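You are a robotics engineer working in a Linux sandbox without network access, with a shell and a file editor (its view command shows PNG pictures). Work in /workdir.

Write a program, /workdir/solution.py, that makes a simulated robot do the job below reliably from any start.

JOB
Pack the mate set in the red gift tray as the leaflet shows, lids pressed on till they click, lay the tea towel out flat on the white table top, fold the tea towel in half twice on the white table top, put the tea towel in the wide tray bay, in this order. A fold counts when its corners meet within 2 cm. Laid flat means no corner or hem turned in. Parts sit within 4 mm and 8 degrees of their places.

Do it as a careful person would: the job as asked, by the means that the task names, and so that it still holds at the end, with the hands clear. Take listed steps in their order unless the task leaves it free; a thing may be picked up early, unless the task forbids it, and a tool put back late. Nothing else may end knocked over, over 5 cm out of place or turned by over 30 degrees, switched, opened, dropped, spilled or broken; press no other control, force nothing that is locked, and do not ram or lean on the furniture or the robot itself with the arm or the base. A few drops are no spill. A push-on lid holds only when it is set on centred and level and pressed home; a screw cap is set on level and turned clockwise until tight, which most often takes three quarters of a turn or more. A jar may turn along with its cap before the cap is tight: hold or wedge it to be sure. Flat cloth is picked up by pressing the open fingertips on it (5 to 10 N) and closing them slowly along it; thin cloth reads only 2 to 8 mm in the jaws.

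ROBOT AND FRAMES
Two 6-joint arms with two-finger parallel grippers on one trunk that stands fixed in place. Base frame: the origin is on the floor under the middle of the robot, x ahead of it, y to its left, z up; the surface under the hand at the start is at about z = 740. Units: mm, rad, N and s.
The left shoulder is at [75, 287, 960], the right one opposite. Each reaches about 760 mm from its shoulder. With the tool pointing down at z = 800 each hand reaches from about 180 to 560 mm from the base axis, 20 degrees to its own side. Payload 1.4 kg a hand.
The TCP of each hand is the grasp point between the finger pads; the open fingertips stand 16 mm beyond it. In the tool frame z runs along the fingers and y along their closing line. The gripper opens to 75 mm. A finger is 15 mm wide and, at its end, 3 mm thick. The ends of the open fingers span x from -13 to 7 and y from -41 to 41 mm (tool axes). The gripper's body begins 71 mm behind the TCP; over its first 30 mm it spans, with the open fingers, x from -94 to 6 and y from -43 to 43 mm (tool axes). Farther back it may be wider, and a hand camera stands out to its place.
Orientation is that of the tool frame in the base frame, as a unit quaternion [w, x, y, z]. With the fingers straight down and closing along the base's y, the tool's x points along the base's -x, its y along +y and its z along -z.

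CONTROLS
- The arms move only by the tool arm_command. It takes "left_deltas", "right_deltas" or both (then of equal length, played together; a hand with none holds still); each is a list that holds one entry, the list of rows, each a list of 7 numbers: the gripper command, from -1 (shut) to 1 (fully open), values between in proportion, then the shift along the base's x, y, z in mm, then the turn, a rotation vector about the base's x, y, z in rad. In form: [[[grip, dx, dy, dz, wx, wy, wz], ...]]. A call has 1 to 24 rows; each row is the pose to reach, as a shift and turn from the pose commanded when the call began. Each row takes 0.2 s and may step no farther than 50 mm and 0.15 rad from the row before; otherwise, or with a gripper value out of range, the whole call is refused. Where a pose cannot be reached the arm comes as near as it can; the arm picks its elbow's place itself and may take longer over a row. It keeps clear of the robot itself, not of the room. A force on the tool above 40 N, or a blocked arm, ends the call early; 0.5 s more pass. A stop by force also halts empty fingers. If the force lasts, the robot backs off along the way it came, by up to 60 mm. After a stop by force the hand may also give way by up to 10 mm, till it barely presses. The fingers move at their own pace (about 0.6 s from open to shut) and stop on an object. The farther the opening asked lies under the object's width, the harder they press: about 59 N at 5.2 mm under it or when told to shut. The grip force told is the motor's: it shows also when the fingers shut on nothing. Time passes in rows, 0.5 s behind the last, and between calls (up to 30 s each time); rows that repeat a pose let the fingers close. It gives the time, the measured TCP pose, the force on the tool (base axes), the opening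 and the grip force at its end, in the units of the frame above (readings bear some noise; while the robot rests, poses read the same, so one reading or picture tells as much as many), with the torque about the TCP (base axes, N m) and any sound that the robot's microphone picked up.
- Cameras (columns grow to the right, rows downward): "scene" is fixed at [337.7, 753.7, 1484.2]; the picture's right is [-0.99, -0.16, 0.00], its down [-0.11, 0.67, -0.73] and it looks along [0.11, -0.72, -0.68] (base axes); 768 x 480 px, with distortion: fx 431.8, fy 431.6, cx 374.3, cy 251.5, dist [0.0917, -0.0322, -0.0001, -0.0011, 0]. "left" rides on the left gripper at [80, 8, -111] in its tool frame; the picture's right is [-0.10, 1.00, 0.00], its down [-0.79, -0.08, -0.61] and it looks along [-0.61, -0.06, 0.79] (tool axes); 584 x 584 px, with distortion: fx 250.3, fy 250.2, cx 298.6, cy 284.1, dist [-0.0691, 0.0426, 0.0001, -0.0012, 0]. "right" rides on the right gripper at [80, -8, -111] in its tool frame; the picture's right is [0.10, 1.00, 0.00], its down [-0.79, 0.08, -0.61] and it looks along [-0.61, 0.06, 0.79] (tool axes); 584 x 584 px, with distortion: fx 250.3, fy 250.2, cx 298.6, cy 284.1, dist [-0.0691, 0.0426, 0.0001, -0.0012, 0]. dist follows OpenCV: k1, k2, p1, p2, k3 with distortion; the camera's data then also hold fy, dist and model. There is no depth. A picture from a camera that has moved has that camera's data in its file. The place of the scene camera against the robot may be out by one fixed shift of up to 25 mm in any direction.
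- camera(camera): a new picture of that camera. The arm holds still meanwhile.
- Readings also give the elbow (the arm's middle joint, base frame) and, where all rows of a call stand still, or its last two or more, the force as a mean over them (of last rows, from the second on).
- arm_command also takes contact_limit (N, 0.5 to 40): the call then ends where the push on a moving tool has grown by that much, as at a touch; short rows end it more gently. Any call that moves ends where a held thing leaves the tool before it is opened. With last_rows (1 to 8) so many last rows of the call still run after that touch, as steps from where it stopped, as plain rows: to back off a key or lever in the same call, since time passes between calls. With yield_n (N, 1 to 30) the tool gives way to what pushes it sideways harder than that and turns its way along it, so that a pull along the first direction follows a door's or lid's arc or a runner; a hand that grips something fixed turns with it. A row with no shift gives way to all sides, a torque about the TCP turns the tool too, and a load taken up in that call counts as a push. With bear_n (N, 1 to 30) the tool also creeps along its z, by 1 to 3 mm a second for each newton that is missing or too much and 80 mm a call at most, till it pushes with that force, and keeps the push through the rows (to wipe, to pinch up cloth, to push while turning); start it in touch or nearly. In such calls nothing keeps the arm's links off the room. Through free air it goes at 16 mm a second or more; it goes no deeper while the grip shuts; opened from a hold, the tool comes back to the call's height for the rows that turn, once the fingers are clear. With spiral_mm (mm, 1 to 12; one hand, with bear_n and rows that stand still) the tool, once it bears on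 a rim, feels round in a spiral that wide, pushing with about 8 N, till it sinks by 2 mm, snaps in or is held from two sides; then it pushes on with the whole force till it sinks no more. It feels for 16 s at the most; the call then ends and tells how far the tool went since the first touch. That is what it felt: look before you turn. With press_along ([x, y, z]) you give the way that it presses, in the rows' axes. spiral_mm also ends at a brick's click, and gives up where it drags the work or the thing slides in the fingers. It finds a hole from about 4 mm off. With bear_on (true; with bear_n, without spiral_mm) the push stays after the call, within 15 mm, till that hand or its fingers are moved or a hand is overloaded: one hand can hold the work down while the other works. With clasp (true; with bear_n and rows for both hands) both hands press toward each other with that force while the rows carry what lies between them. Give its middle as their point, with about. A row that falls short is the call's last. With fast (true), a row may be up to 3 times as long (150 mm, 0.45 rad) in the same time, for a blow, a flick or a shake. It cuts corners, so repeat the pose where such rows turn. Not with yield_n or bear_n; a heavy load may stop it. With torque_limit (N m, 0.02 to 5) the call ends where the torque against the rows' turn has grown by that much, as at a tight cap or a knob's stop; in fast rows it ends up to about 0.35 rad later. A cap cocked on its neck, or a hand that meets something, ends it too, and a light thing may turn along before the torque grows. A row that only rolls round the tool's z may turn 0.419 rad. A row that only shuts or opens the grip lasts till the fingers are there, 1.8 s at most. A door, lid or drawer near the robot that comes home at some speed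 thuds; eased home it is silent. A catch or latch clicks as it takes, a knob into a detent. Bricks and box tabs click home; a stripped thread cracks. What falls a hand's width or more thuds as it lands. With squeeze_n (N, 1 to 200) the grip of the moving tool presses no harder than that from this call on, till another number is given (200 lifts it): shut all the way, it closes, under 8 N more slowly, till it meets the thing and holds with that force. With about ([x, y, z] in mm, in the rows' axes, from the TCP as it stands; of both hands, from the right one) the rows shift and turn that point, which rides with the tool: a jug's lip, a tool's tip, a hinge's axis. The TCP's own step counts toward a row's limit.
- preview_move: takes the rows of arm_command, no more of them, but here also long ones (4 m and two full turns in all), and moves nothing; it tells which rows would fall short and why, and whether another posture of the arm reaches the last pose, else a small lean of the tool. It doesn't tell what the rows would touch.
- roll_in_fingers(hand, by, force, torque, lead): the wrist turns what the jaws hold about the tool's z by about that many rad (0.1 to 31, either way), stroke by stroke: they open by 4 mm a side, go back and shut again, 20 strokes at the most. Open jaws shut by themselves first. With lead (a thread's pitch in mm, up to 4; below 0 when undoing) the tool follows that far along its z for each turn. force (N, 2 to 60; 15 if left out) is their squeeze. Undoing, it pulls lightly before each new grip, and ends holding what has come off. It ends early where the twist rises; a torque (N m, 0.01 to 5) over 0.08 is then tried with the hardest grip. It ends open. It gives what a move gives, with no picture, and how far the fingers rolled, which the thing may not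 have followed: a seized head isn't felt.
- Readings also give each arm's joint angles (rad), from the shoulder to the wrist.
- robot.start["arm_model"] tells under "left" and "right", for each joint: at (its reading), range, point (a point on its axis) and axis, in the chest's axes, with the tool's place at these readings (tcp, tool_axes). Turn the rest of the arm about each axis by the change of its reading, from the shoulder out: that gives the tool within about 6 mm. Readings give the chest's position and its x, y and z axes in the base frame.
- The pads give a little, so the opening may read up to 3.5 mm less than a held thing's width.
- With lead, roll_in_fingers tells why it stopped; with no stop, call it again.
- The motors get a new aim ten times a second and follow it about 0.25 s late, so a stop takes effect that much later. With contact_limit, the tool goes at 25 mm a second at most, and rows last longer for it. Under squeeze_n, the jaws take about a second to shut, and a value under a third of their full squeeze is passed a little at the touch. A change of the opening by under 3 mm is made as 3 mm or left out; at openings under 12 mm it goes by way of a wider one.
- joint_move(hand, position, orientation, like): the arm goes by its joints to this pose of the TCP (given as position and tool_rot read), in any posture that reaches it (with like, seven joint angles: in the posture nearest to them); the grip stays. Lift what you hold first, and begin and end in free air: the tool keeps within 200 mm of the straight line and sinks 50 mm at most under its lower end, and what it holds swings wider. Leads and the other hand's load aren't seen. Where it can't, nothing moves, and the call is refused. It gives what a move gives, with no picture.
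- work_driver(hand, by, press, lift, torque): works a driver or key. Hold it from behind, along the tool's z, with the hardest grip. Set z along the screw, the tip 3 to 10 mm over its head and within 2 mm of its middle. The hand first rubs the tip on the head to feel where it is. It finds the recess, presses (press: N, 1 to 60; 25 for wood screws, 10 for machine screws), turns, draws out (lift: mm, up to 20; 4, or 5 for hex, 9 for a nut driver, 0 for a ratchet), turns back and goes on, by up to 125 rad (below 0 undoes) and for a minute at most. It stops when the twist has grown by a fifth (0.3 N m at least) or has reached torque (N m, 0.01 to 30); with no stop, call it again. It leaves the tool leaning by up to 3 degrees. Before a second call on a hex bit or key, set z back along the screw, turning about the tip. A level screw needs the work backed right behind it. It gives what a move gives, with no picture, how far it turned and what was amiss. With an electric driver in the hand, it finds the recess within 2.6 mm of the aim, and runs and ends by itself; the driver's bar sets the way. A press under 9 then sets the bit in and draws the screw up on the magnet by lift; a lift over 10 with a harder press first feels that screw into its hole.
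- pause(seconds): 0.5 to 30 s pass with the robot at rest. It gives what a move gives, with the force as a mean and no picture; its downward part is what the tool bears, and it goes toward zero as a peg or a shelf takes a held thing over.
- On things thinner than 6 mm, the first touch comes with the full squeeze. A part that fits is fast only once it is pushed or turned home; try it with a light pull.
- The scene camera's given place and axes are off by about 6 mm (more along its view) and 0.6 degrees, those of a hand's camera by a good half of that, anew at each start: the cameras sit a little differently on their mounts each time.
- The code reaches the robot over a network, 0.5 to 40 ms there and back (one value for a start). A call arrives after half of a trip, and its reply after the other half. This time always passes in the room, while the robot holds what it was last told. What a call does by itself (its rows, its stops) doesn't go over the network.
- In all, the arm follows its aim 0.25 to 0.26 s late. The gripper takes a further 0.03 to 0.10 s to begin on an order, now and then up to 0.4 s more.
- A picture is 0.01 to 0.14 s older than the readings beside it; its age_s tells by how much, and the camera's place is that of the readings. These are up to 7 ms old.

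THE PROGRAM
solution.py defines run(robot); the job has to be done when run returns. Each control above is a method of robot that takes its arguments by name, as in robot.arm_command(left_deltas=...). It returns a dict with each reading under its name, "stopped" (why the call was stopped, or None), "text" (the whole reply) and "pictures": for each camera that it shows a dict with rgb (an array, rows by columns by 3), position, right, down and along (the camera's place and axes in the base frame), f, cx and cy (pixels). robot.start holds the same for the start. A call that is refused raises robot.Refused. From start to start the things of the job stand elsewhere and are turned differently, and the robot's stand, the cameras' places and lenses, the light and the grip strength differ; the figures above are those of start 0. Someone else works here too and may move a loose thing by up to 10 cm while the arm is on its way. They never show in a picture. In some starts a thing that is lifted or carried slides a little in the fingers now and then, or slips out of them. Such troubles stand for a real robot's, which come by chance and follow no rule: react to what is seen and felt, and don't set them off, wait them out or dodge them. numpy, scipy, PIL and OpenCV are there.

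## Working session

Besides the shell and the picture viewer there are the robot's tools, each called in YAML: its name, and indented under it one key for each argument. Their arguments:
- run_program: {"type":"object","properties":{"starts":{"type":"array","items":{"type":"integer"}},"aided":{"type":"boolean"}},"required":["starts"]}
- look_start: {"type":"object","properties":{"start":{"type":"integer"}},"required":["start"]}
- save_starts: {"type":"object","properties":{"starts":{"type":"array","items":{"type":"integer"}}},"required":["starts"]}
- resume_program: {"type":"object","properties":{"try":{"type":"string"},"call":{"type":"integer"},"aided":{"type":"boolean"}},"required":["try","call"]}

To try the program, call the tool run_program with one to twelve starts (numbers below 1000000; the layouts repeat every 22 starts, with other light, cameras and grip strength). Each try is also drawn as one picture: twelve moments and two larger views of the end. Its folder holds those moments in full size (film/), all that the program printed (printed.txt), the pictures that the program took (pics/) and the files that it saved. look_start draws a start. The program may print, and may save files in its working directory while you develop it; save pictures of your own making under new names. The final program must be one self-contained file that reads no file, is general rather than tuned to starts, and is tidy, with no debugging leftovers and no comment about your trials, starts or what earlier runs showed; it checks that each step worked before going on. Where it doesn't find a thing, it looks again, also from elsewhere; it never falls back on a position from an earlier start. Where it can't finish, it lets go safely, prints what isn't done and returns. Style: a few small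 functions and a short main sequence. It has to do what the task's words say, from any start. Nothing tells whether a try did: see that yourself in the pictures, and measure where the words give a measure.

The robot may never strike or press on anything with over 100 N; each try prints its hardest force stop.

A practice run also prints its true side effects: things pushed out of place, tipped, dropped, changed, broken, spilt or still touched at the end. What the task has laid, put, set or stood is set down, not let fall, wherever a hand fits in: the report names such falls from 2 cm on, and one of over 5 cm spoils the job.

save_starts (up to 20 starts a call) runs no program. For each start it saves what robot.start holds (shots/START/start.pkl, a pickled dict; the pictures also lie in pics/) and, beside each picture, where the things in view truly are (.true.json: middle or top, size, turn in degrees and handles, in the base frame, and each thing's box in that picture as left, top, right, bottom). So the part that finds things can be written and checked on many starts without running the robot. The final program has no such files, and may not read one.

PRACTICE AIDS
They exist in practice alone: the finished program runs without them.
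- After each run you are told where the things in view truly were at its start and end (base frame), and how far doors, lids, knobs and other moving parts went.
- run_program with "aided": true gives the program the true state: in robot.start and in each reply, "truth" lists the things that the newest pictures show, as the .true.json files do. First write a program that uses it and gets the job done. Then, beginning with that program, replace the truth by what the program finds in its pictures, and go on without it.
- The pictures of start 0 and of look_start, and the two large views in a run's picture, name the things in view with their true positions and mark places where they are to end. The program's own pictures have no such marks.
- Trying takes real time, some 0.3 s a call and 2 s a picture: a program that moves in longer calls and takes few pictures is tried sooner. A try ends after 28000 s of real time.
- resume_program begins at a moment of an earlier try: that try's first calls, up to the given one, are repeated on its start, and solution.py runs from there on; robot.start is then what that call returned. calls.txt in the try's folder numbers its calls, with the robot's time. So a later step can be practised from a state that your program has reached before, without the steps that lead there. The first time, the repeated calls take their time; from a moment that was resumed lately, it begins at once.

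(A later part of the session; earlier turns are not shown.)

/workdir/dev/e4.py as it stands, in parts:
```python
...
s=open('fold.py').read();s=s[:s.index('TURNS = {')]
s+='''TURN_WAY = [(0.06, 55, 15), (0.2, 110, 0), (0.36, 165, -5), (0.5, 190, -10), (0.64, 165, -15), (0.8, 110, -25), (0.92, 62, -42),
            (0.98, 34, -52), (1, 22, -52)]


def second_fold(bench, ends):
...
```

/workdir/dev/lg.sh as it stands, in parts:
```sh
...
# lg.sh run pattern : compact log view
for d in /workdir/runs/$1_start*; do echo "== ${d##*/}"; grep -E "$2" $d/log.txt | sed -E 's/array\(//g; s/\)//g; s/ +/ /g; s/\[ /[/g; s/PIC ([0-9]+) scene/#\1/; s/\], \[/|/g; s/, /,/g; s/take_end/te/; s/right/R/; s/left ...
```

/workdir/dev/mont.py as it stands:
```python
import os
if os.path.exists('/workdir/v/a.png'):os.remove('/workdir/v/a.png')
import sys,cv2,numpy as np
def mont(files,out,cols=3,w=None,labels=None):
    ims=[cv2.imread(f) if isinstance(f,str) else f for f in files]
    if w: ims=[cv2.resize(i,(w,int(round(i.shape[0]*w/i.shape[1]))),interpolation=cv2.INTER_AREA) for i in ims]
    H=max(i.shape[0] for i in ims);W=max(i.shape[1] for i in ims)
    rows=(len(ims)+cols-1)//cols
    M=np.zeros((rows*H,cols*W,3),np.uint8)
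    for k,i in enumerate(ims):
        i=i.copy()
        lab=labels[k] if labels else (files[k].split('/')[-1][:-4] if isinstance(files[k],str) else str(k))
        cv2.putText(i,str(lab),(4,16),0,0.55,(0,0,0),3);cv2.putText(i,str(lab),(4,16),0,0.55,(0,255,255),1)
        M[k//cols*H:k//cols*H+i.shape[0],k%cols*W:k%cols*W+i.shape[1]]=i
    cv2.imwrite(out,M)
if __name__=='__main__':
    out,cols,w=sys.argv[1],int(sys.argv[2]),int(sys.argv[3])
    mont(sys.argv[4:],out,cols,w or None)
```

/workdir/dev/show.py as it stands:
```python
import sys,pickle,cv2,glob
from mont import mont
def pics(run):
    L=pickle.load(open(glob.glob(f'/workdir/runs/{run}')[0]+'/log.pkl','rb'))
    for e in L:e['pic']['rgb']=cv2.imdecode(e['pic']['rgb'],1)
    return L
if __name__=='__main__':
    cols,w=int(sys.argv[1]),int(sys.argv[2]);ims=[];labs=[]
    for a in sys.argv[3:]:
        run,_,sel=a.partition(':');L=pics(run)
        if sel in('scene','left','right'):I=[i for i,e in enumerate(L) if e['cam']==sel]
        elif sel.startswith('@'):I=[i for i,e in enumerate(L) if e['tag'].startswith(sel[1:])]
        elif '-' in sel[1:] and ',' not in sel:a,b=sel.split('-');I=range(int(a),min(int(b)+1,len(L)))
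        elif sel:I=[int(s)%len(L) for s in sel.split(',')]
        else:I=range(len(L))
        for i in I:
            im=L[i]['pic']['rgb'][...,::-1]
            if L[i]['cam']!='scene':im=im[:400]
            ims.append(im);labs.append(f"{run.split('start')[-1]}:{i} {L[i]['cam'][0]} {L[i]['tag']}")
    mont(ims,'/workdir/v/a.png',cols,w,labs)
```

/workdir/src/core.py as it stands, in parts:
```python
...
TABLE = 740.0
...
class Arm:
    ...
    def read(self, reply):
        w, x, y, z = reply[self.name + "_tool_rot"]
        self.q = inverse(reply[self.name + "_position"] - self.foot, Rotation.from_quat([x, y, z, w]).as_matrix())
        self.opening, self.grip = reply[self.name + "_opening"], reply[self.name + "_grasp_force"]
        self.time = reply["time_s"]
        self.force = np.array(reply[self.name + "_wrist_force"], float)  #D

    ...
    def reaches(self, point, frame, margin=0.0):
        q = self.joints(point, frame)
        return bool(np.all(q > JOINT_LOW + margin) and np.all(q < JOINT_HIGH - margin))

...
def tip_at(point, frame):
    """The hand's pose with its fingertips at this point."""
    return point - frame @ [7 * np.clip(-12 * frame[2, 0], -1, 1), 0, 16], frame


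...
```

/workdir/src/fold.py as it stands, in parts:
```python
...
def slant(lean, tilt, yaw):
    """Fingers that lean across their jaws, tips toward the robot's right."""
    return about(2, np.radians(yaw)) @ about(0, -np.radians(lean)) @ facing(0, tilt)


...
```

```bash
cd /workdir/dev; cat dry10.py; cat fake.py | head -60; cat ed.py; grep -n "BAY\|TRAY_HALF\|TRAY_FLOOR\|TRAY_CORNERS" ../src/tray.py | head; cat > r1.py <<'E'
import sys; sys.path.insert(0,'/workdir')
import numpy as np
src=''.join(open(f'/workdir/src/{p}.py').read() for p in 'core vision tray parts pack towel hands fold'.split())
exec(src)
class A(Arm):
    def __init__(s,side):
        s.side=side; s.foot=np.array([60.,300.*side,960.]); s.errors=np.zeros(12); s.name='x'
L=A(1);R=A(-1)
for x in (310,360):
  for z in (240,200,160,120):
    print(x,z,[(lean,min([y for y in range(0,-520,-5) if L.reaches(*tip_at(np.array([x,y,TABLE+z]),slant(lean,0,0)),0.03)]+[999])) for lean in (40,50,60,70,80,90)])
for x in (290,305,330,360):
 for y in (524,574,624):
    print(x,y,[(lean,min([t for t in range(-20,60,3) if all(L.reaches(*tip_at(np.array([x,y+dy,TABLE+dz]),slant(lean,t,0)),0.03) for dy,dz in ((12,40),(0,0),(20,90)))]+[999])) for lean in (30,35,40,45,50)])
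E
python3 r1.py
```

```text
from fake import *
import traceback
np.set_printoptions(precision=1,suppress=True,linewidth=200)
G['STOP']=1e9
for te,tx in ((-178,360),(-78,310)):
    b=G['Bench'](G['Arm'](R,'left'),G['Arm'](R,'right'),(np.array([tx,te-212.5,740.]),np.eye(3)));b.d=np.zeros(3)
    G['BENCH'].append(b);G['TAG'][0]='T';G['say']('=====',te)
    R.towel=(at([208,b.right_edge+10],742),about(2,np.pi/2)@about(0,np.pi));R.size=(460,345)
    four=G['spread'](b,False);print('spread',[f[0] for f in four],R.t)
    c,g=G['overview'](b)
    for edge in('near','far'):
        y=G['take_edge'](b,G['edge_ends'](c,g,edge));print(edge,y.values(),G['lay_out'](b,y,edge),R.t);G['release'](b,b.right,b.left)
    y=G['take_diagonal'](b,[],g);print(y.values(),R.t);print(G['lay_out'](b,{b.left:0,b.right:0},'near'),G['take_free_corner'](b),R.t);G['release'](b,b.left,b.right)
    y=G['take_diagonal'](b,c,g);print(y.values(),R.t);G['release'](b,b.left,b.right)
    y=G['take_heap'](b,g);print(y.values(),R.t);G['release'](b,b.left,b.right)
    print('uncurl',G['uncurl'](b,four[2]._replace(point=four[2].point+[0,40,0])).openness,R.t)
    old=G['stretch']
    def stretch(*a):
        r=old(*a);y=r[b.right];R.towel=(at([430,y-29],742),about(2,np.pi/2));R.size=(460,172)
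        return {b.right:y,b.left:y+402}
    G['stretch']=stretch;G['table_edge']=lambda *a:te+705
    t=G['first_fold'](b,[f.point for f in four[2:]]);print('fold1',t[0],G['heading'](t[1][:,0]),R.t);G['stretch']=old
    o=G['shove']
    def shove(arm,end,*a,**k):
        m=o(arm,end,*a,**k);R.towel=G['joined'](G['joined'](m,G['undone'](end)),R.towel);print('  shove',end[0],'->',m[0],round(G['heading'](m[1][:,0])));return m
    G['shove']=shove
    c=G['second_fold'](b,t);print('fold2',c[0],G['heading'](c[1][:,0]),R.t);R.size=(230,172)
    h=G['take_packet'](b,c);print('held',h[0],'tips',G['tips'](b.left));e=G['lay_on_rim'](b,h);print('rim',e[0],G['heading'](e[1][:,0]),'bay',G['placed'](b.tray,G['BAY']),R.t)
    R.towel=G['joined'](e,(np.array([0,-86,0.]),np.eye(3)))
    G['draw_into_bay'](b,e);G['shove']=o;print(R.t)
"""a crude stand-in robot for dry runs of the towel code"""
import sys,pickle,numpy as np,cv2,os
from scipy.spatial.transform import Rotation as Ro
os.chdir('/tmp')
G={};exec(compile(open('/workdir/solution.py').read(),'solution.py','exec'),G)
at,toward,about=G['at'],G['toward'],G['about']
class Fake:
    class Refused(Exception):pass
    def __init__(s):
        s.start=pickle.load(open('/workdir/shots/0/start.pkl','rb'));s.st={k:v for k,v in s.start.items()};s.t=0;s.calls=0
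        s.mount={n:G['joined'](G['undone'](s.pose(n)),G['camera_pose'](s.start['pictures'][n])) for n in('left','right')}
        s.towel=(at([208,-70],742),about(2,np.pi/2)@about(0,np.pi));s.size=(460,345);s.rays={}
    def pose(s,n):
        w,x,y,z=s.st[n+'_tool_rot'];return np.array(s.st[n+'_position'],float),Ro.from_quat([x,y,z,w]).as_matrix()
    def reply(s):
        s.calls+=1;c=[G['placed'](s.towel,p).tolist() for p in([0,0,0],[460,0,0],[460,345,0],[0,345,0])]
        return dict(s.st,time_s=s.t,stopped=None,text='',truth=[dict(name='tea towel',own_corners=c,lies_open=1,centre=[0,0,0],top_z=745),dict(name='red gift tray',centre=[360,-390,757])])
    def arm_command(s,**k):
        for n in('left','right'):
            if n+'_deltas' in k:
                rows=np.array(k[n+'_deltas'][0]);assert 1<=len(rows)<=24 and np.isfinite(rows).all()
                p,f=s.pose(n);r=rows[-1];x,y,z,w=Ro.from_matrix(G['turn'](r[4:])@f).as_quat()
                s.st[n+'_position']=p+r[1:4];s.st[n+'_tool_rot']=[w,x,y,z];s.st[n+'_opening']=max(2,(r[0]+1)*37.5);s.st[n+'_grasp_force']=50*(r[0]<-.9)
        s.t+=.5+.2*len(rows);return s.reply()
    def camera(s,camera):
        P=dict(s.start['pictures'][camera])
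        if camera!='scene':
            p,f=G['joined'](s.pose(camera),s.mount[camera]);P.update(position=p,right=f[:,0],down=f[:,1],along=f[:,2])
            if camera not in s.rays:
                uv=np.stack(np.meshgrid(np.arange(584.),np.arange(584.)),-1).reshape(-1,1,2)
                s.rays[camera]=np.c_[cv2.undistortPoints(uv,np.array([[P['f'],0,P['cx']],[0,P['fy'],P['cy']],[0,0,1]]),np.array(P['dist'],float))[:,0],np.ones(len(uv))]
            d=s.rays[camera]@f.T;g=p+d*(742-p[2])/np.minimum(d[:,2:],-.01);x,y,_=G['placed'](G['undone'](s.towel),g).T
            on=(x>0)&(x<s.size[0])&(y>0)&(y<s.size[1]);e=np.minimum(x,460-x)
            gr=((e>18.6)&(e<34.6))|((e>46)&(e<53))|((e>80)&((((x-101.5+32.125)%64.25-32.125)/8.2)**2+(((y-48+41.5)%83-41.5)/15.8)**2<1))
            im=np.full((len(g),3),185,np.uint8);im[on]=200;im[on&gr]=(50,120,70);P['rgb']=im.reshape(584,584,3)
        return dict(s.reply(),pictures={camera:P})
R=Fake();G['ROBOT'].append(R) if 'ROBOT' in G else 0
class B:pass
b=B();b.left,b.right=G['Arm'](R,'left'),G['Arm'](R,'right');b.tray=np.array([360.,-390,740]),np.eye(3);b.tray_edge=-178;b.right_edge=-70;b.d=np.zeros(3)
import re,os
os.chdir('/workdir/src')
def P(p): return p if p.endswith('.py') else p+'.py'
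def sub(path, old, new, n=1):
    path=P(path);s=open(path).read(); assert s.count(old)>=1,(path,old[:60]); open(path,'w').write(s.replace(old,new) if n==0 else s.replace(old,new,n))
def fn(path, name, new):
    path=P(path);s=open(path).read(); m=re.search(rf'^def {name}\(.*?\n(?=\n\n\S|\Z)', s, re.S|re.M); assert m,name
    open(path,'w').write(s[:m.start()]+new.lstrip('\n')+s[m.end()+(0 if new else 2):])
5:TRAY_HALF = np.array([150.0, 212.5, 0.0])
6:TRAY_CORNERS = TRAY_HALF * [[1, 1, 0], [-1, 1, 0], [-1, -1, 0], [1, -1, 0]]
7:TRAY_FLOOR, TRAY_RIM, RING_TOP, CLIP_TOP = 5.0, 30.5, 26.2, 32.8
15:BAY = np.array([0.0, 89.0, TRAY_FLOOR])
25:    for start, end in zip(TRAY_CORNERS, np.roll(TRAY_CORNERS, -1, 0)):
38:                   (circle(at(ring, TRAY_FLOOR), RING_SIZE[0], front - 60, front + 60, 10), -red)]
53:        beyond = (np.abs(spots[26:-26, 26:-26] @ about(2, yaw)) - TRAY_HALF)[..., :2].max(-1)
95:        return np.array([(placed(joined(arm.eye(q, x[:12] * spread), seen), TRAY_CORNERS)
96:                          - placed(tray_for(x), TRAY_CORNERS)).ravel() for q, seen in sightings])
310 240 [(40, -240), (50, -290), (60, -335), (70, -370), (80, -390), (90, -400)]
310 200 [(40, -260), (50, -310), (60, -350), (70, -380), (80, -395), (90, -400)]
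310 160 [(40, -280), (50, -320), (60, -355), (70, -385), (80, -395), (90, -400)]
310 120 [(40, -290), (50, -330), (60, -360), (70, -385), (80, -395), (90, -390)]
360 240 [(40, -195), (50, -250), (60, -300), (70, -335), (80, -360), (90, -370)]
360 200 [(40, -220), (50, -270), (60, -315), (70, -345), (80, -365), (90, -370)]
360 160 [(40, -240), (50, -285), (60, -320), (70, -350), (80, -365), (90, -365)]
360 120 [(40, -250), (50, -295), (60, -330), (70, -350), (80, -360), (90, -360)]
290 524 [(30, 4), (35, 13), (40, 22), (45, 31), (50, 37)]
290 574 [(30, 16), (35, 25), (40, 37), (45, 43), (50, 52)]
290 624 [(30, 31), (35, 43), (40, 49), (45, 58), (50, 999)]
305 524 [(30, 7), (35, 13), (40, 22), (45, 28), (50, 37)]
305 574 [(30, 19), (35, 28), (40, 34), (45, 43), (50, 49)]
305 624 [(30, 31), (35, 40), (40, 49), (45, 55), (50, 999)]
330 524 [(30, 7), (35, 16), (40, 22), (45, 28), (50, 37)]
330 574 [(30, 19), (35, 28), (40, 34), (45, 40), (50, 46)]
330 624 [(30, 34), (35, 40), (40, 46), (45, 52), (50, 58)]
360 524 [(30, 10), (35, 16), (40, 22), (45, 28), (50, 34)]
360 574 [(30, 22), (35, 28), (40, 34), (45, 40), (50, 46)]
360 624 [(30, 34), (35, 40), (40, 46), (45, 52), (50, 55)]
```

```bash
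cd /workdir; for f in runs/053_start*/log.txt; do echo "== $f"; awk '/^PIC.*T (slide|aim|under|held)/{if ($5=="slide"||$5=="held") p=$0} /^RESULT end/{e=$0} /^RESULT edge/{print "  ",$3,"way",$5,"|",e,"|",p} /^RESULT held/{print "  ",$0} /^RESULT (fold2|trouble)/{print "  ",$0}' $f | sed 's/RESULT //g; s/np.float64//g; s/prior.*|/|/; s/PIC [0-9]* left T slide//; s/, /,/g; s/  */ /g' | cut -c1-170 | head -16; done
```

```text
== runs/053_start1/log.txt
 701.2 way 128 | end [337.8 470.3 742. ] -89 width 168 | [[439,464,742],[456,-11,743],[469,-2,741],[433,473,742]] 0.52 758.0
 701.2 way 4 | end [309.7 594. 742. ] -88 width 170 | [[413,588,734],[443,118,743],[455,128,741],[406,598,732]] 0.52 755.0
 held 2.4 35 10 depth 14 yaw 2
 fold2 [(9.0),(4.0),(9.0)] 03:[4,5,-3] 12:[-12,-10,2] 32:[-10,-6,6] max 16 770.0
 held 0.0 35 19 depth 23 yaw 0
 held 0.0 35 19 depth 19 yaw 0
 held 0.0 35 19 depth 15 yaw 0
 trouble the towel's overhanging edge could not be gripped
== runs/053_start11/log.txt
 700.4 way 152 | end [346.8 499.4 742. ] -92 width 162 | [[441,488,742],[452,28,742],[456,43,741],[436,494,741]] 0.5 759.0
 700.4 way -1 | end [309.4 652. 742. ] -87 width 165 | [[407,641,733],[435,172,743],[437,184,741],[397,645,725]] 0.5 758.0
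 held 51.4 35 28 depth 19 yaw 3
 held 2.5 35 28 depth 15 yaw 3
 fold2 [(0.0),(0.0),(14.0)] 03:[10,5,-2] 12:[-2,-13,0] 32:[-2,-31,2] max 31 765.0
 held 55.1 35 37 depth 23 yaw 0
 held 3.0 35 37 depth 19 yaw 0
 710.4 way 133 | end [329.6 519.9 742. ] -85 width 173 | [[465,43,746],[429,515,746],[426,522,741],[430,57,741]] 0.51 751.0
 710.4 way 0 | end [311.4 652.4 742. ] -85 width 174 | [[455,178,744],[409,646,731],[406,643,716],[419,189,741]] 0.51 754.0
 held 2.6 35 28 depth 18 yaw 5
 fold2 [(3.0),(5.0),(11.0)] 03:[37,-10,2] 12:[1,4,-4] 32:[-37,26,-4] max 45 763.0
 held 53.0 35 37 depth 23 yaw 1
 held 4.4 35 37 depth 19 yaw 1
== runs/053_start16/log.txt
 701.9 way 120 | end [337. 432.8 742. ] -90 width 160 | [[432,422,743],[449,-50,751],[455,-43,741],[426,434,741]] 0.5 758.0
 701.9 way 6 | end [306.9 546.5 742. ] -88 width 161 | [[403,539,737],[439,70,751],[445,77,741],[397,549,729]] 0.5 758.0
 701.9 way 4 | end [307.2 549. 742. ] -88 width 161 | [[402,541,733],[439,73,751],[445,79,741],[396,549,723]] 0.5 758.0
 held 2.6 35 4 depth 14 yaw 2
 fold2 [(0.0),(13.0),(15.0)] 03:[17,12,3] 12:[-4,-9,2] 32:[-10,-26,2] max 28 764.0
 held 3.8 35 10 depth 23 yaw -1
== runs/053_start3/log.txt
 703.2 way 119 | end [337.5 428.2 742. ] -89 width 170 | [[431,423,748],[444,-53,744],[446,-49,741],[428,426,741]] 0.51 749.0
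 703.2 way 7 | end [308. 539.9 742. ] -87 width 170 | [[402,540,743],[438,66,744],[440,70,741],[399,541,737]] 0.51 749.0
 703.2 way -1 | end [307.3 547.9 742. ] -87 width 170 | [[401,546,733],[436,74,744],[438,78,741],[398,545,725]] 0.51 749.0
 held 2.6 35 4 depth 19 yaw 3
 fold2 [(1.0),(5.0),(13.0)] 03:[1,0,-5] 12:[-2,-3,1] 32:[0,-13,5] max 14 758.0
 held 4.1 35 7 depth 23 yaw 2
== runs/053_start31/log.txt
 699.6 way 122 | end [330.3 470.3 742. ] -90 width 167 | [[426,470,748],[449,-6,743],[459,8,741],[419,482,746]] 0.51 759.0
 699.6 way 5 | end [309.2 587.7 742. ] -89 width 169 | [[408,589,738],[436,115,743],[446,128,741],[401,600,731]] 0.52 759.0
 699.6 way 4 | end [310.2 588.6 742. ] -89 width 169 | [[408,589,736],[436,116,743],[446,129,741],[400,599,729]] 0.51 759.0
 held 2.4 35 16 depth 14 yaw 1
 fold2 [(7.0),(11.0),(8.0)] 03:[5,6,-4] 12:[-10,-13,0] 32:[-15,-9,7] max 19 766.0
 held 0.0 35 22 depth 23 yaw -2
 held 0.0 35 22 depth 19 yaw -2
 held 0.0 35 22 depth 15 yaw -2
 trouble the towel's overhanging edge could not be gripped
== runs/053_start37/log.txt
 trouble the folded towel is not where it should be
 trouble the folded towel is not where it should be
== runs/053_start39/log.txt
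== runs/053_start50/log.txt
 trouble the folded towel is not where it should be
 710.3 way 116 | end [330.4 488.2 742. ] -92 width 146 | [[394,471,741],[433,6,741],[440,4,742],[397,459,747]] 0.48 761.0
 710.3 way 10 | end [313.8 594.3 742. ] -92 width 153 | [[377,577,740],[416,113,741],[423,111,742],[386,566,746]] 0.48 760.0
 710.3 way 3 | end [313.9 601. 742. ] -93 width 153 | [[377,582,735],[414,120,741],[422,117,742],[387,571,744]] 0.49 759.0
 held 2.3 35 16 depth 15 yaw -3
 fold2 [(0.0),(100.0),(43.0)] 03:[-3,-8,22] 12:[-7,2,-1] 32:[-17,26,14] max 45 778.0
 trouble the folded towel is not where it should be
== runs/053_start66/log.txt
 706.5 way 114 | end [344.8 434.7 742. ] -90 width 166 | [[431,426,744],[441,-47,749],[448,-42,741],[420,434,741]] 0.52 759.0
 706.5 way 10 | end [310.3 538.3 742. ] -86 width 167 | [[398,535,741],[435,64,749],[441,70,741],[386,542,737]] 0.51 759.0
 706.5 way 1 | end [306.7 548. 742. ] -86 width 167 | [[395,545,734],[434,75,749],[440,81,741],[384,550,726]] 0.51 759.0
 held 2.6 35 4 depth 17 yaw 4
 fold2 [(5.0),(8.0),(17.0)] 03:[13,10,-1] 12:[-4,-7,2] 32:[-12,-27,2] max 30 765.0
 held 1.9 35 4 depth 23 yaw 0
 trouble the towel is not to be seen
 trouble the towel is not to be seen
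 trouble the towel is not to be seen
 trouble the towel is not to be seen
 trouble the towel is not to be seen
 trouble the towel is not to be seen
 trouble the towel is not to be seen
 trouble the towel is not to be seen
 trouble the towel is not to be seen
 trouble the towel is not to be seen
== runs/053_start73/log.txt
 702.8 way 114 | end [342.4 542.5 742. ] -87 width 171 | [[441,532,744],[459,55,746],[464,57,741],[443,533,741]] 0.51 750.0
 702.8 way 1 | end [309.6 655.3 742. ] -84 width 171 | [[409,644,726],[455,175,746],[460,177,741],[411,642,723]] 0.51 750.0
 held 2.6 35 25 depth 17 yaw 6
 fold2 [(4.0),(9.0),(12.0)] 03:[1,-6,-3] 12:[-4,-3,1] 32:[-2,-7,5] max 13 761.0
 held 4.1 35 37 depth 23 yaw 0
== runs/053_start76/log.txt
 708.3 way 113 | end [342.3 435.5 742. ] -91 width 170 | [[440,426,746],[446,-50,744],[451,-42,741],[438,435,741]] 0.51 754.0
 708.3 way 12 | end [310.3 536.1 742. ] -89 width 170 | [[411,531,743],[437,57,744],[441,65,741],[407,537,732]] 0.51 752.0
 708.3 way 5 | end [310.9 544. 742. ] -90 width 171 | [[411,538,741],[435,65,744],[440,73,741],[407,542,728]] 0.51 747.0
 708.3 way 1 | end [310.6 547.1 742. ] -90 width 171 | [[410,540,737],[435,68,744],[439,76,741],[407,543,724]] 0.51 747.0
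 held 2.3 35 4 depth 17 yaw 0
 fold2 [(0.0),(1.0),(10.0)] 03:[2,1,-7] 12:[-4,-8,1] 32:[-3,-20,7] max 21 759.0
 held 0.0 35 4 depth 23 yaw 0
 held 0.0 35 4 depth 19 yaw 0
 held 0.0 35 4 depth 15 yaw 0
 trouble the towel's overhanging edge could not be gripped
== runs/053_start8/log.txt
 707.7 way 152 | end [351.3 401.3 742. ] -94 width 170 | [[453,379,746],[454,-74,744],[448,-80,741],[448,388,750]] 0.51 757.0
 707.7 way 5 | end [309.6 547.8 742. ] -89 width 172 | [[413,537,743],[441,74,744],[435,68,741],[409,544,743]] 0.51 757.0
 707.7 way 3 | end [308.3 550.7 742. ] -89 width 172 | [[412,540,741],[440,77,744],[435,71,741],[408,547,740]] 0.51 757.0
 held 2.6 35 4 depth 15 yaw 1
 fold2 [(4.0),(7.0),(5.0)] 03:[2,-3,-2] 12:[5,6,0] 32:[0,1,3] max 9 757.0
 held 3.8 35 7 depth 22 yaw 1
```

```bash
cd /workdir; for f in runs/053_start*/log.txt; do awk -v f=$(echo $f | cut -d/ -f2 | sed 's/053_start//') '/^PIC.*T (aim|arc laid|fold2 done|held)/{sub(/PIC [0-9]* left T /,""); p=p "\n     " $0} /^RESULT fold2/{print f, p; p=""} /^RESULT (turned|trouble|PACKED)/{p=""}' $f | sed 's/, /,/g; s/  */ /g' | cut -c1-120; done; grep -h "RESULT hems" -A3 runs/053_start*/log.txt | grep hems | sed 's/, /,/g'; grep -h "RESULT fold1" runs/053_start*/log.txt | sed 's/np.float64//g; s/, /,/g' | cut -c1-150
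```

```text
1 
 aim [[413,588,734],[443,118,743],[455,128,741],[406,598,732]] 0.52 755.0
 held [[411,592,751],[442,119,743],[455,129,741],[405,598,756]] 0.51 770.0
 arc laid [[448,128,744],[442,119,742],[455,128,741],[443,122,746]] 0.26 771.0
 fold2 done [[449,128,744],[443,119,743],[455,129,741],[445,123,747]] 0.26 770.0
11 
 aim [[407,641,733],[435,172,743],[437,184,741],[397,645,725]] 0.5 758.0
 held [[405,641,733],[435,172,743],[437,185,741],[398,647,726]] 0.5 758.0
 held [[411,651,750],[433,177,743],[435,190,741],[398,657,748]] 0.5 774.0
 arc laid [[442,163,743],[433,177,742],[435,190,741],[431,158,750]] 0.26 772.0
 fold2 done [[443,164,741],[433,177,741],[435,190,741],[433,159,743]] 0.26 765.0
11 
 aim [[455,178,744],[409,646,731],[406,643,716],[419,189,741]] 0.51 754.0
 held [[455,182,744],[402,652,744],[398,658,740],[419,192,741]] 0.5 773.0
 arc laid [[455,182,746],[454,169,744],[453,166,759],[419,192,741]] 0.26 773.0
 fold2 done [[456,182,743],[457,170,741],[456,166,745],[419,192,741]] 0.26 763.0
16 
 aim [[402,541,733],[439,73,751],[445,79,741],[396,549,723]] 0.5 758.0
 held [[406,547,747],[436,77,751],[443,84,741],[393,556,758]] 0.5 775.0
 arc laid [[449,72,758],[436,78,752],[443,84,741],[429,60,767]] 0.26 782.0
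 fold2 done [[450,70,746],[439,75,743],[443,84,741],[433,58,743]] 0.27 764.0
3 
 aim [[401,546,733],[436,74,744],[438,78,741],[398,545,725]] 0.51 749.0
 held [[401,543,772],[435,76,744],[437,80,741],[397,548,767]] 0.5 778.0
 arc laid [[435,65,760],[435,76,744],[437,80,741],[431,70,762]] 0.26 780.0
 fold2 done [[439,67,741],[436,77,742],[438,80,741],[438,67,746]] 0.26 758.0
31 
 aim [[408,589,736],[436,116,743],[446,129,741],[400,599,729]] 0.51 759.0
 held [[407,589,752],[436,116,743],[446,129,741],[398,599,754]] 0.51 772.0
 arc laid [[436,126,744],[436,116,741],[446,129,741],[429,119,746]] 0.26 769.0
 fold2 done [[436,126,744],[436,116,741],[446,129,741],[431,120,748]] 0.26 766.0
50 
 aim [[377,582,735],[414,120,741],[422,117,742],[387,571,744]] 0.49 759.0
 held [[377,586,743],[414,120,741],[422,117,742],[388,571,756]] 0.49 779.0
 arc laid [[407,135,775],[415,119,741],[422,117,742],[406,145,754]] 0.26 779.0
 fold2 done [[402,135,778],[415,119,741],[422,117,742],[405,143,756]] 0.26 778.0
 fold2 done [[402,135,778],[415,119,741],[422,117,742],[405,143,756]] 0.26 778.0
66 
 aim [[395,545,734],[434,75,749],[440,81,741],[384,550,726]] 0.51 759.0
 held [[398,547,766],[431,81,749],[437,86,741],[386,552,771]] 0.5 779.0
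 arc laid [[436,71,767],[432,80,749],[438,86,741],[424,65,772]] 0.26 779.0
 fold2 done [[439,69,742],[434,79,743],[438,86,741],[426,59,743]] 0.26 765.0
73 
 aim [[409,644,726],[455,175,746],[460,177,741],[411,642,723]] 0.51 750.0
 held [[410,648,764],[454,178,746],[459,180,741],[408,652,750]] 0.5 774.0
 arc laid [[457,168,750],[454,178,746],[459,180,741],[455,174,752]] 0.26 773.0
 fold2 done [[458,168,743],[455,178,742],[459,181,741],[457,174,746]] 0.26 761.0
76 
 aim [[410,540,737],[435,68,744],[439,76,741],[407,543,724]] 0.51 747.0
 held [[411,544,762],[433,74,744],[437,82,741],[406,552,757]] 0.49 779.0
 arc laid [[434,62,759],[433,74,744],[437,82,741],[432,64,765]] 0.26 776.0
 fold2 done [[437,63,741],[434,74,742],[438,82,741],[435,62,748]] 0.26 759.0
8 
 aim [[412,540,741],[440,77,744],[435,71,741],[408,547,740]] 0.51 757.0
 held [[413,542,759],[440,77,744],[435,71,741],[410,544,760]] 0.51 771.0
 arc laid [[436,68,753],[440,77,744],[435,71,741],[432,72,756]] 0.26 774.0
 fold2 done [[437,69,742],[440,77,741],[435,71,741],[435,72,744]] 0.26 757.0
RESULT hems 453 419 [[403,410],[402,22],[460,-7],[430,459]]
RESULT hems 436 426 [[404,487],[408,80],[441,49],[425,506]]
RESULT hems 447 421 [[406,57],[399,450],[424,502],[411,36]]
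RESULT hems 445 414 [[403,358],[411,-32],[451,-52],[420,413]]
RESULT hems 441 420 [[416,356],[409,-33],[448,-56],[425,412]]
RESULT hems 439 423 [[401,349],[406,-26],[444,-74],[421,393]]
RESULT hems 454 441 [[407,-36],[389,345],[445,395],[458,-72]]
RESULT hems 449 415 [[406,392],[406,14],[454,-18],[420,449]]
RESULT hems 454 416 [[405,378],[397,-42],[467,-56],[427,415]]
RESULT hems 396 378 [[426,344],[404,-42],[463,-44],[375,422]]
RESULT hems 388 386 [[399,349],[396,-35],[420,90],[379,322]]
RESULT hems 379 401 [[404,421],[456,-28],[419,-43],[396,374]]
RESULT hems 343 399 [[428,423],[406,20],[456,9],[421,469]]
RESULT hems 439 394 [[393,446],[441,-16],[409,18],[395,411]]
RESULT hems 450 416 [[414,366],[402,-34],[453,-64],[429,405]]
RESULT hems 464 428 [[409,452],[403,73],[463,38],[448,504]]
RESULT hems 442 419 [[412,345],[407,-25],[447,-71],[432,399]]
RESULT hems 441 431 [[404,369],[411,-28],[445,-75],[440,390]]
RESULT fold1 [[9.0],[7.0]] 03:[6,-9,0] 12:[-13,-9,2] 32:[-36,475,1] max 485
RESULT fold1 [[1.0],[8.0]] 03:[5,-6,1] 12:[-4,-15,1] 32:[-20,451,0] max 466
RESULT fold1 [[0.0],[7.0]] 03:[35,-14,5] 12:[3,-7,5] 32:[4,-465,0] max 481
RESULT fold1 [[0.0],[17.0]] 03:[18,-14,0] 12:[-4,-10,11] 32:[-46,474,0] max 486
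RESULT fold1 [[4.0],[12.0]] 03:[6,-12,2] 12:[-6,-7,10] 32:[-29,477,0] max 485
RESULT fold1 [[1.0],[2.0]] 03:[3,-3,7] 12:[-2,-4,3] 32:[-18,475,0] max 479
RESULT fold1 [[10.0],[13.0]] 03:[7,-12,2] 12:[-10,-14,2] 32:[-40,474,5] max 489
RESULT fold1 [[15.0],[100.0]] 03:[-6,-23,2] 12:[-19,-20,1] 32:[-64,465,0] max 487
RESULT fold1 [[100.0],[100.0]] 03:[26,-45,0] 12:[-74,-42,0] 32:[-74,471,0] max 513
RESULT fold1 [[4.0],[0.0]] 03:[-3,12,-6] 12:[-7,2,-1] 32:[-43,455,5] max 469
RESULT fold1 [[5.0],[1.0]] 03:[11,-8,3] 12:[-7,-5,8] 32:[-28,476,0] max 482
RESULT fold1 [[5.0],[2.0]] 03:[-2,-1,3] 12:[-5,-2,5] 32:[-21,476,0] max 478
RESULT fold1 [[4.0],[6.0]] 03:[2,-9,5] 12:[-5,-8,3] 32:[-13,477,0] max 485
RESULT fold1 [[5.0],[11.0]] 03:[5,-9,-4] 12:[6,6,3] 32:[0,468,9] max 468
```

```bash
cd /workdir; L=runs/053_start31/log.txt; awk '/^  t[0-9]/{t=$1} /^(STATE|FLAT|RESULT|corners|take_end|held|stripe_end)/{print t,$0} /^PIC.*(overview|lay )/{print t,$0}' $L | sed 's/np.float64//g; s/RESULT //; s/, /,/g' | awk '/STATE 3/{c++} c>=2' | head -70 | cut -c1-170
```

```text
t835.6 STATE 3 ([-13,-37,7,-36,-31,-49],[0,14,0,8],0.9,768.0) ['near','far','far']
t835.6 plan near 1.0 False
t843.9 stripe_end [312.7 -88.8 746. ] [1.  0.2 0. ] 2
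t843.9 take_end right False [323.6 -82.7 742. ] 0 10 42
t853.8 held [(2.5,60.3)]
t855.5 take_end left True [252.  290.5 744. ] 0 6 44
t870.2 held [(2.2,8.2)]
t885.7 lay near 380
t885.7 PIC 129 scene lay near [[210,357,748],[189,-36,753],[518,-121,741],[554,351,749]] 0.93 775.0
t898.4 PIC 130 left T overview [[201,375,741],[181,-84,741],[523,-122,741],[550,349,750]] 0.97 754.0
t900.1 PIC 131 left T overview [[201,375,741],[181,-84,741],[523,-122,741],[550,349,750]] 0.97 754.0
t902.5 PIC 132 left T overview [[201,375,741],[181,-84,741],[523,-122,741],[550,349,750]] 0.97 754.0
t904.1 PIC 133 left T overview [[201,375,741],[181,-84,741],[523,-122,741],[550,349,750]] 0.97 754.0
t904.1 corners [(array([540.,350.]),'O')]
t904.1 STATE 4 ([-6,11,1,-5,-12,7],[0,0,0,9],0.97,754.0) ['near','far','far','near']
t904.1 plan far 0.5 False
t918.0 PIC 139 left T overview [[201,375,741],[181,-84,741],[523,-122,741],[550,349,750]] 0.97 754.0
t919.6 PIC 140 left T overview [[201,375,741],[181,-84,741],[523,-122,741],[550,349,750]] 0.97 754.0
t922.1 PIC 141 left T overview [[201,375,741],[181,-84,741],[523,-122,741],[550,349,750]] 0.97 754.0
t923.8 PIC 142 left T overview [[201,375,741],[181,-84,741],[523,-122,741],[550,349,750]] 0.97 754.0
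t923.8 corners [(array([539.,349.]),'O')]
t923.8 STATE 5 ([-6,11,1,-5,-12,7],[0,0,0,9],0.97,754.0) ['near','far','far','near','far']
t923.8 plan near 0.5 False
t933.3 stripe_end [182.2 -59.2 742. ] [ 1.  -0.1 -0. ] 2
t933.3 take_end right False [205.  -56.3 742. ] 0 -5 42
t947.2 held [(3.1,10.4)]
t949.3 take_end left True [205.  321.4 744. ] 0 0 44
t961.5 held [(2.2,59.9)]
t976.3 lay near 355
t976.3 PIC 148 scene lay near [[198,334,761],[199,-45,741],[484,-112,741],[538,354,751]] 0.84 776.0
t989.3 PIC 149 left T overview [[192,386,741],[188,-70,743],[486,-111,741],[538,354,751]] 0.92 775.0
t990.9 PIC 150 left T overview [[192,386,741],[188,-70,743],[486,-111,741],[538,354,751]] 0.92 775.0
t993.2 PIC 151 left T overview [[192,386,741],[188,-70,743],[486,-111,741],[538,354,751]] 0.92 775.0
t994.9 PIC 152 left T overview [[192,386,741],[188,-70,743],[486,-111,741],[538,354,751]] 0.92 775.0
t994.9 corners [(array([343.,-85.]),'T'),(array([538.,352.]),'O')]
t994.9 STATE 6 ([-9,-4,-2,-48,-32,3],[0,2,0,10],0.92,775.0) ['near','far','far','near','far','near']
t994.9 plan far 0.5 False
t1008.6 PIC 158 left T overview [[192,386,741],[188,-70,743],[486,-111,741],[538,354,751]] 0.92 775.0
t1010.3 PIC 159 left T overview [[192,386,741],[188,-70,743],[486,-111,741],[538,354,751]] 0.92 775.0
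t1012.7 PIC 160 left T overview [[192,386,741],[188,-70,743],[486,-111,741],[538,354,751]] 0.92 775.0
t1014.3 PIC 161 left T overview [[192,386,741],[188,-70,743],[486,-111,741],[538,354,751]] 0.92 775.0
t1014.3 corners [(array([344.,-86.]),'T'),(array([539.,353.]),'O')]
t1014.3 STATE 7 ([-9,-4,-2,-48,-32,3],[0,2,0,10],0.92,775.0) ['near','far','far','near','far','near','far']
t1014.3 plan near 0.5 False
t1023.7 stripe_end [184.9 -42.9 758. ] [ 1.  -0.1 -0. ] 2
t1023.7 take_end right False [205.  -39.4 742. ] 0 -3 42
t1038.5 held [(3.3,11.7)]
t1040.6 take_end left True [205.  340.1 744. ] 0 -2 44
t1050.8 held [(1.9,60.2)]
t1066.5 lay near 378
t1066.5 PIC 167 scene lay near [[198,355,757],[209,-42,741],[505,-104,741],[540,363,751]] 0.87 770.0
t1079.3 PIC 168 left T overview [[183,365,741],[221,-91,741],[511,-110,741],[533,358,752]] 0.92 769.0
t1080.8 PIC 169 left T overview [[183,365,741],[221,-91,741],[511,-110,741],[533,358,752]] 0.92 769.0
t1083.2 PIC 170 left T overview [[183,365,741],[221,-91,741],[511,-110,741],[533,358,752]] 0.92 769.0
t1084.7 PIC 171 left T overview [[183,365,741],[221,-91,741],[511,-110,741],[533,358,752]] 0.92 769.0
t1084.7 corners [(array([532.,358.]),'O')]
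t1084.7 STATE 8 ([-7,-4,1,-58,-35,4],[0,0,0,11],0.92,769.0) ['near','far','far','near','far','near','far','near']
t1084.7 plan far 0.5 False
```

```bash
cd /workdir/dev; python3 show.py 4 400 053_start31:130,131,132,133,134,135,136,137; L=../runs/053_start31/log.txt; awk '/^PIC 133/,/^PIC 139/' $L | cut -c1-170
```

```text
PIC 133 left T overview [[201, 375, 741], [181, -84, 741], [523, -122, 741], [550, 349, 750]] 0.97 754.0
corners [(array([540., 350.]), 'O')]
STATE 4 ([-6, 11, 1, -5, -12, 7], [0, 0, 0, 9], 0.97, 754.0) ['near', 'far', 'far', 'near']
RESULT plan far 0.5 False
  t907.4 r2248 l n12 [330. 500. 990.] e [-1.7 -1.3  1.8] [-0.1 -0.3  0.1] F [-3.4 -2.1 -1.9] op 75.0  
  t909.9 r2250 r n10 [ 493.  -165.2  882. ] e [ 0.   1.2 -0.7] [0.2 0.1 0.4] F [-6.  -2.2 -2. ] op 75.0  
PIC 134 right T end [[201, 375, 741], [181, -84, 741], [523, -122, 741], [550, 349, 750]] 0.97 754.0
  t911.0 r2252 r n2 [ 500.  -188.5  882. ] e [ 0.7 -1.9 -0.7] [ 0.  -0.1 -0.4] F [-4.5  0.3 -1.2] op 75.0  
PIC 135 right T end [[201, 375, 741], [181, -84, 741], [523, -122, 741], [550, 349, 750]] 0.97 754.0
  t911.9 r2253 r n2 [ 500.  -188.5  882. ] e [-0.1  0.6  1. ] [0.1 0.  0.1] F [-4.8 -0.6 -0.8] op 75.0  
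PIC 136 right T end [[201, 375, 741], [181, -84, 741], [523, -122, 741], [550, 349, 750]] 0.97 754.0
  t912.9 r2255 r n2 [ 500.  -188.5  882. ] e [ 0.7 -1.  -2.4] [-0.1 -0.1 -0.2] F [3.1 0.4 0.3] op 75.0  
PIC 137 right T end [[201, 375, 741], [181, -84, 741], [523, -122, 741], [550, 349, 750]] 0.97 754.0
  t913.9 r2257 r n2 [ 500.  -188.5  882. ] e [0.7 1.7 8.9] [ 0.4 -0.6  0.2] F [-2.4 -0.5 -1.3] op 75.0  
PIC 138 right T end [[201, 375, 741], [181, -84, 741], [523, -122, 741], [550, 349, 750]] 0.97 754.0
  t916.5 r2260 r n10 [ 330. -500.  990.] e [-3.3  0.4 -6.1] [0.2 0.6 0. ] F [-2.8  2.  -0.4] op 75.0  
  t918.0 r2261 l n5 [ 280.  330. 1020.] e [ 1.9  0.8 -0.9] [-0.3 -0.1 -0.1] F [2.6 1.3 1.4] op 75.0  
PIC 139 left T overview [[201, 375, 741], [181, -84, 741], [523, -122, 741], [550, 349, 750]] 0.97 754.0
```

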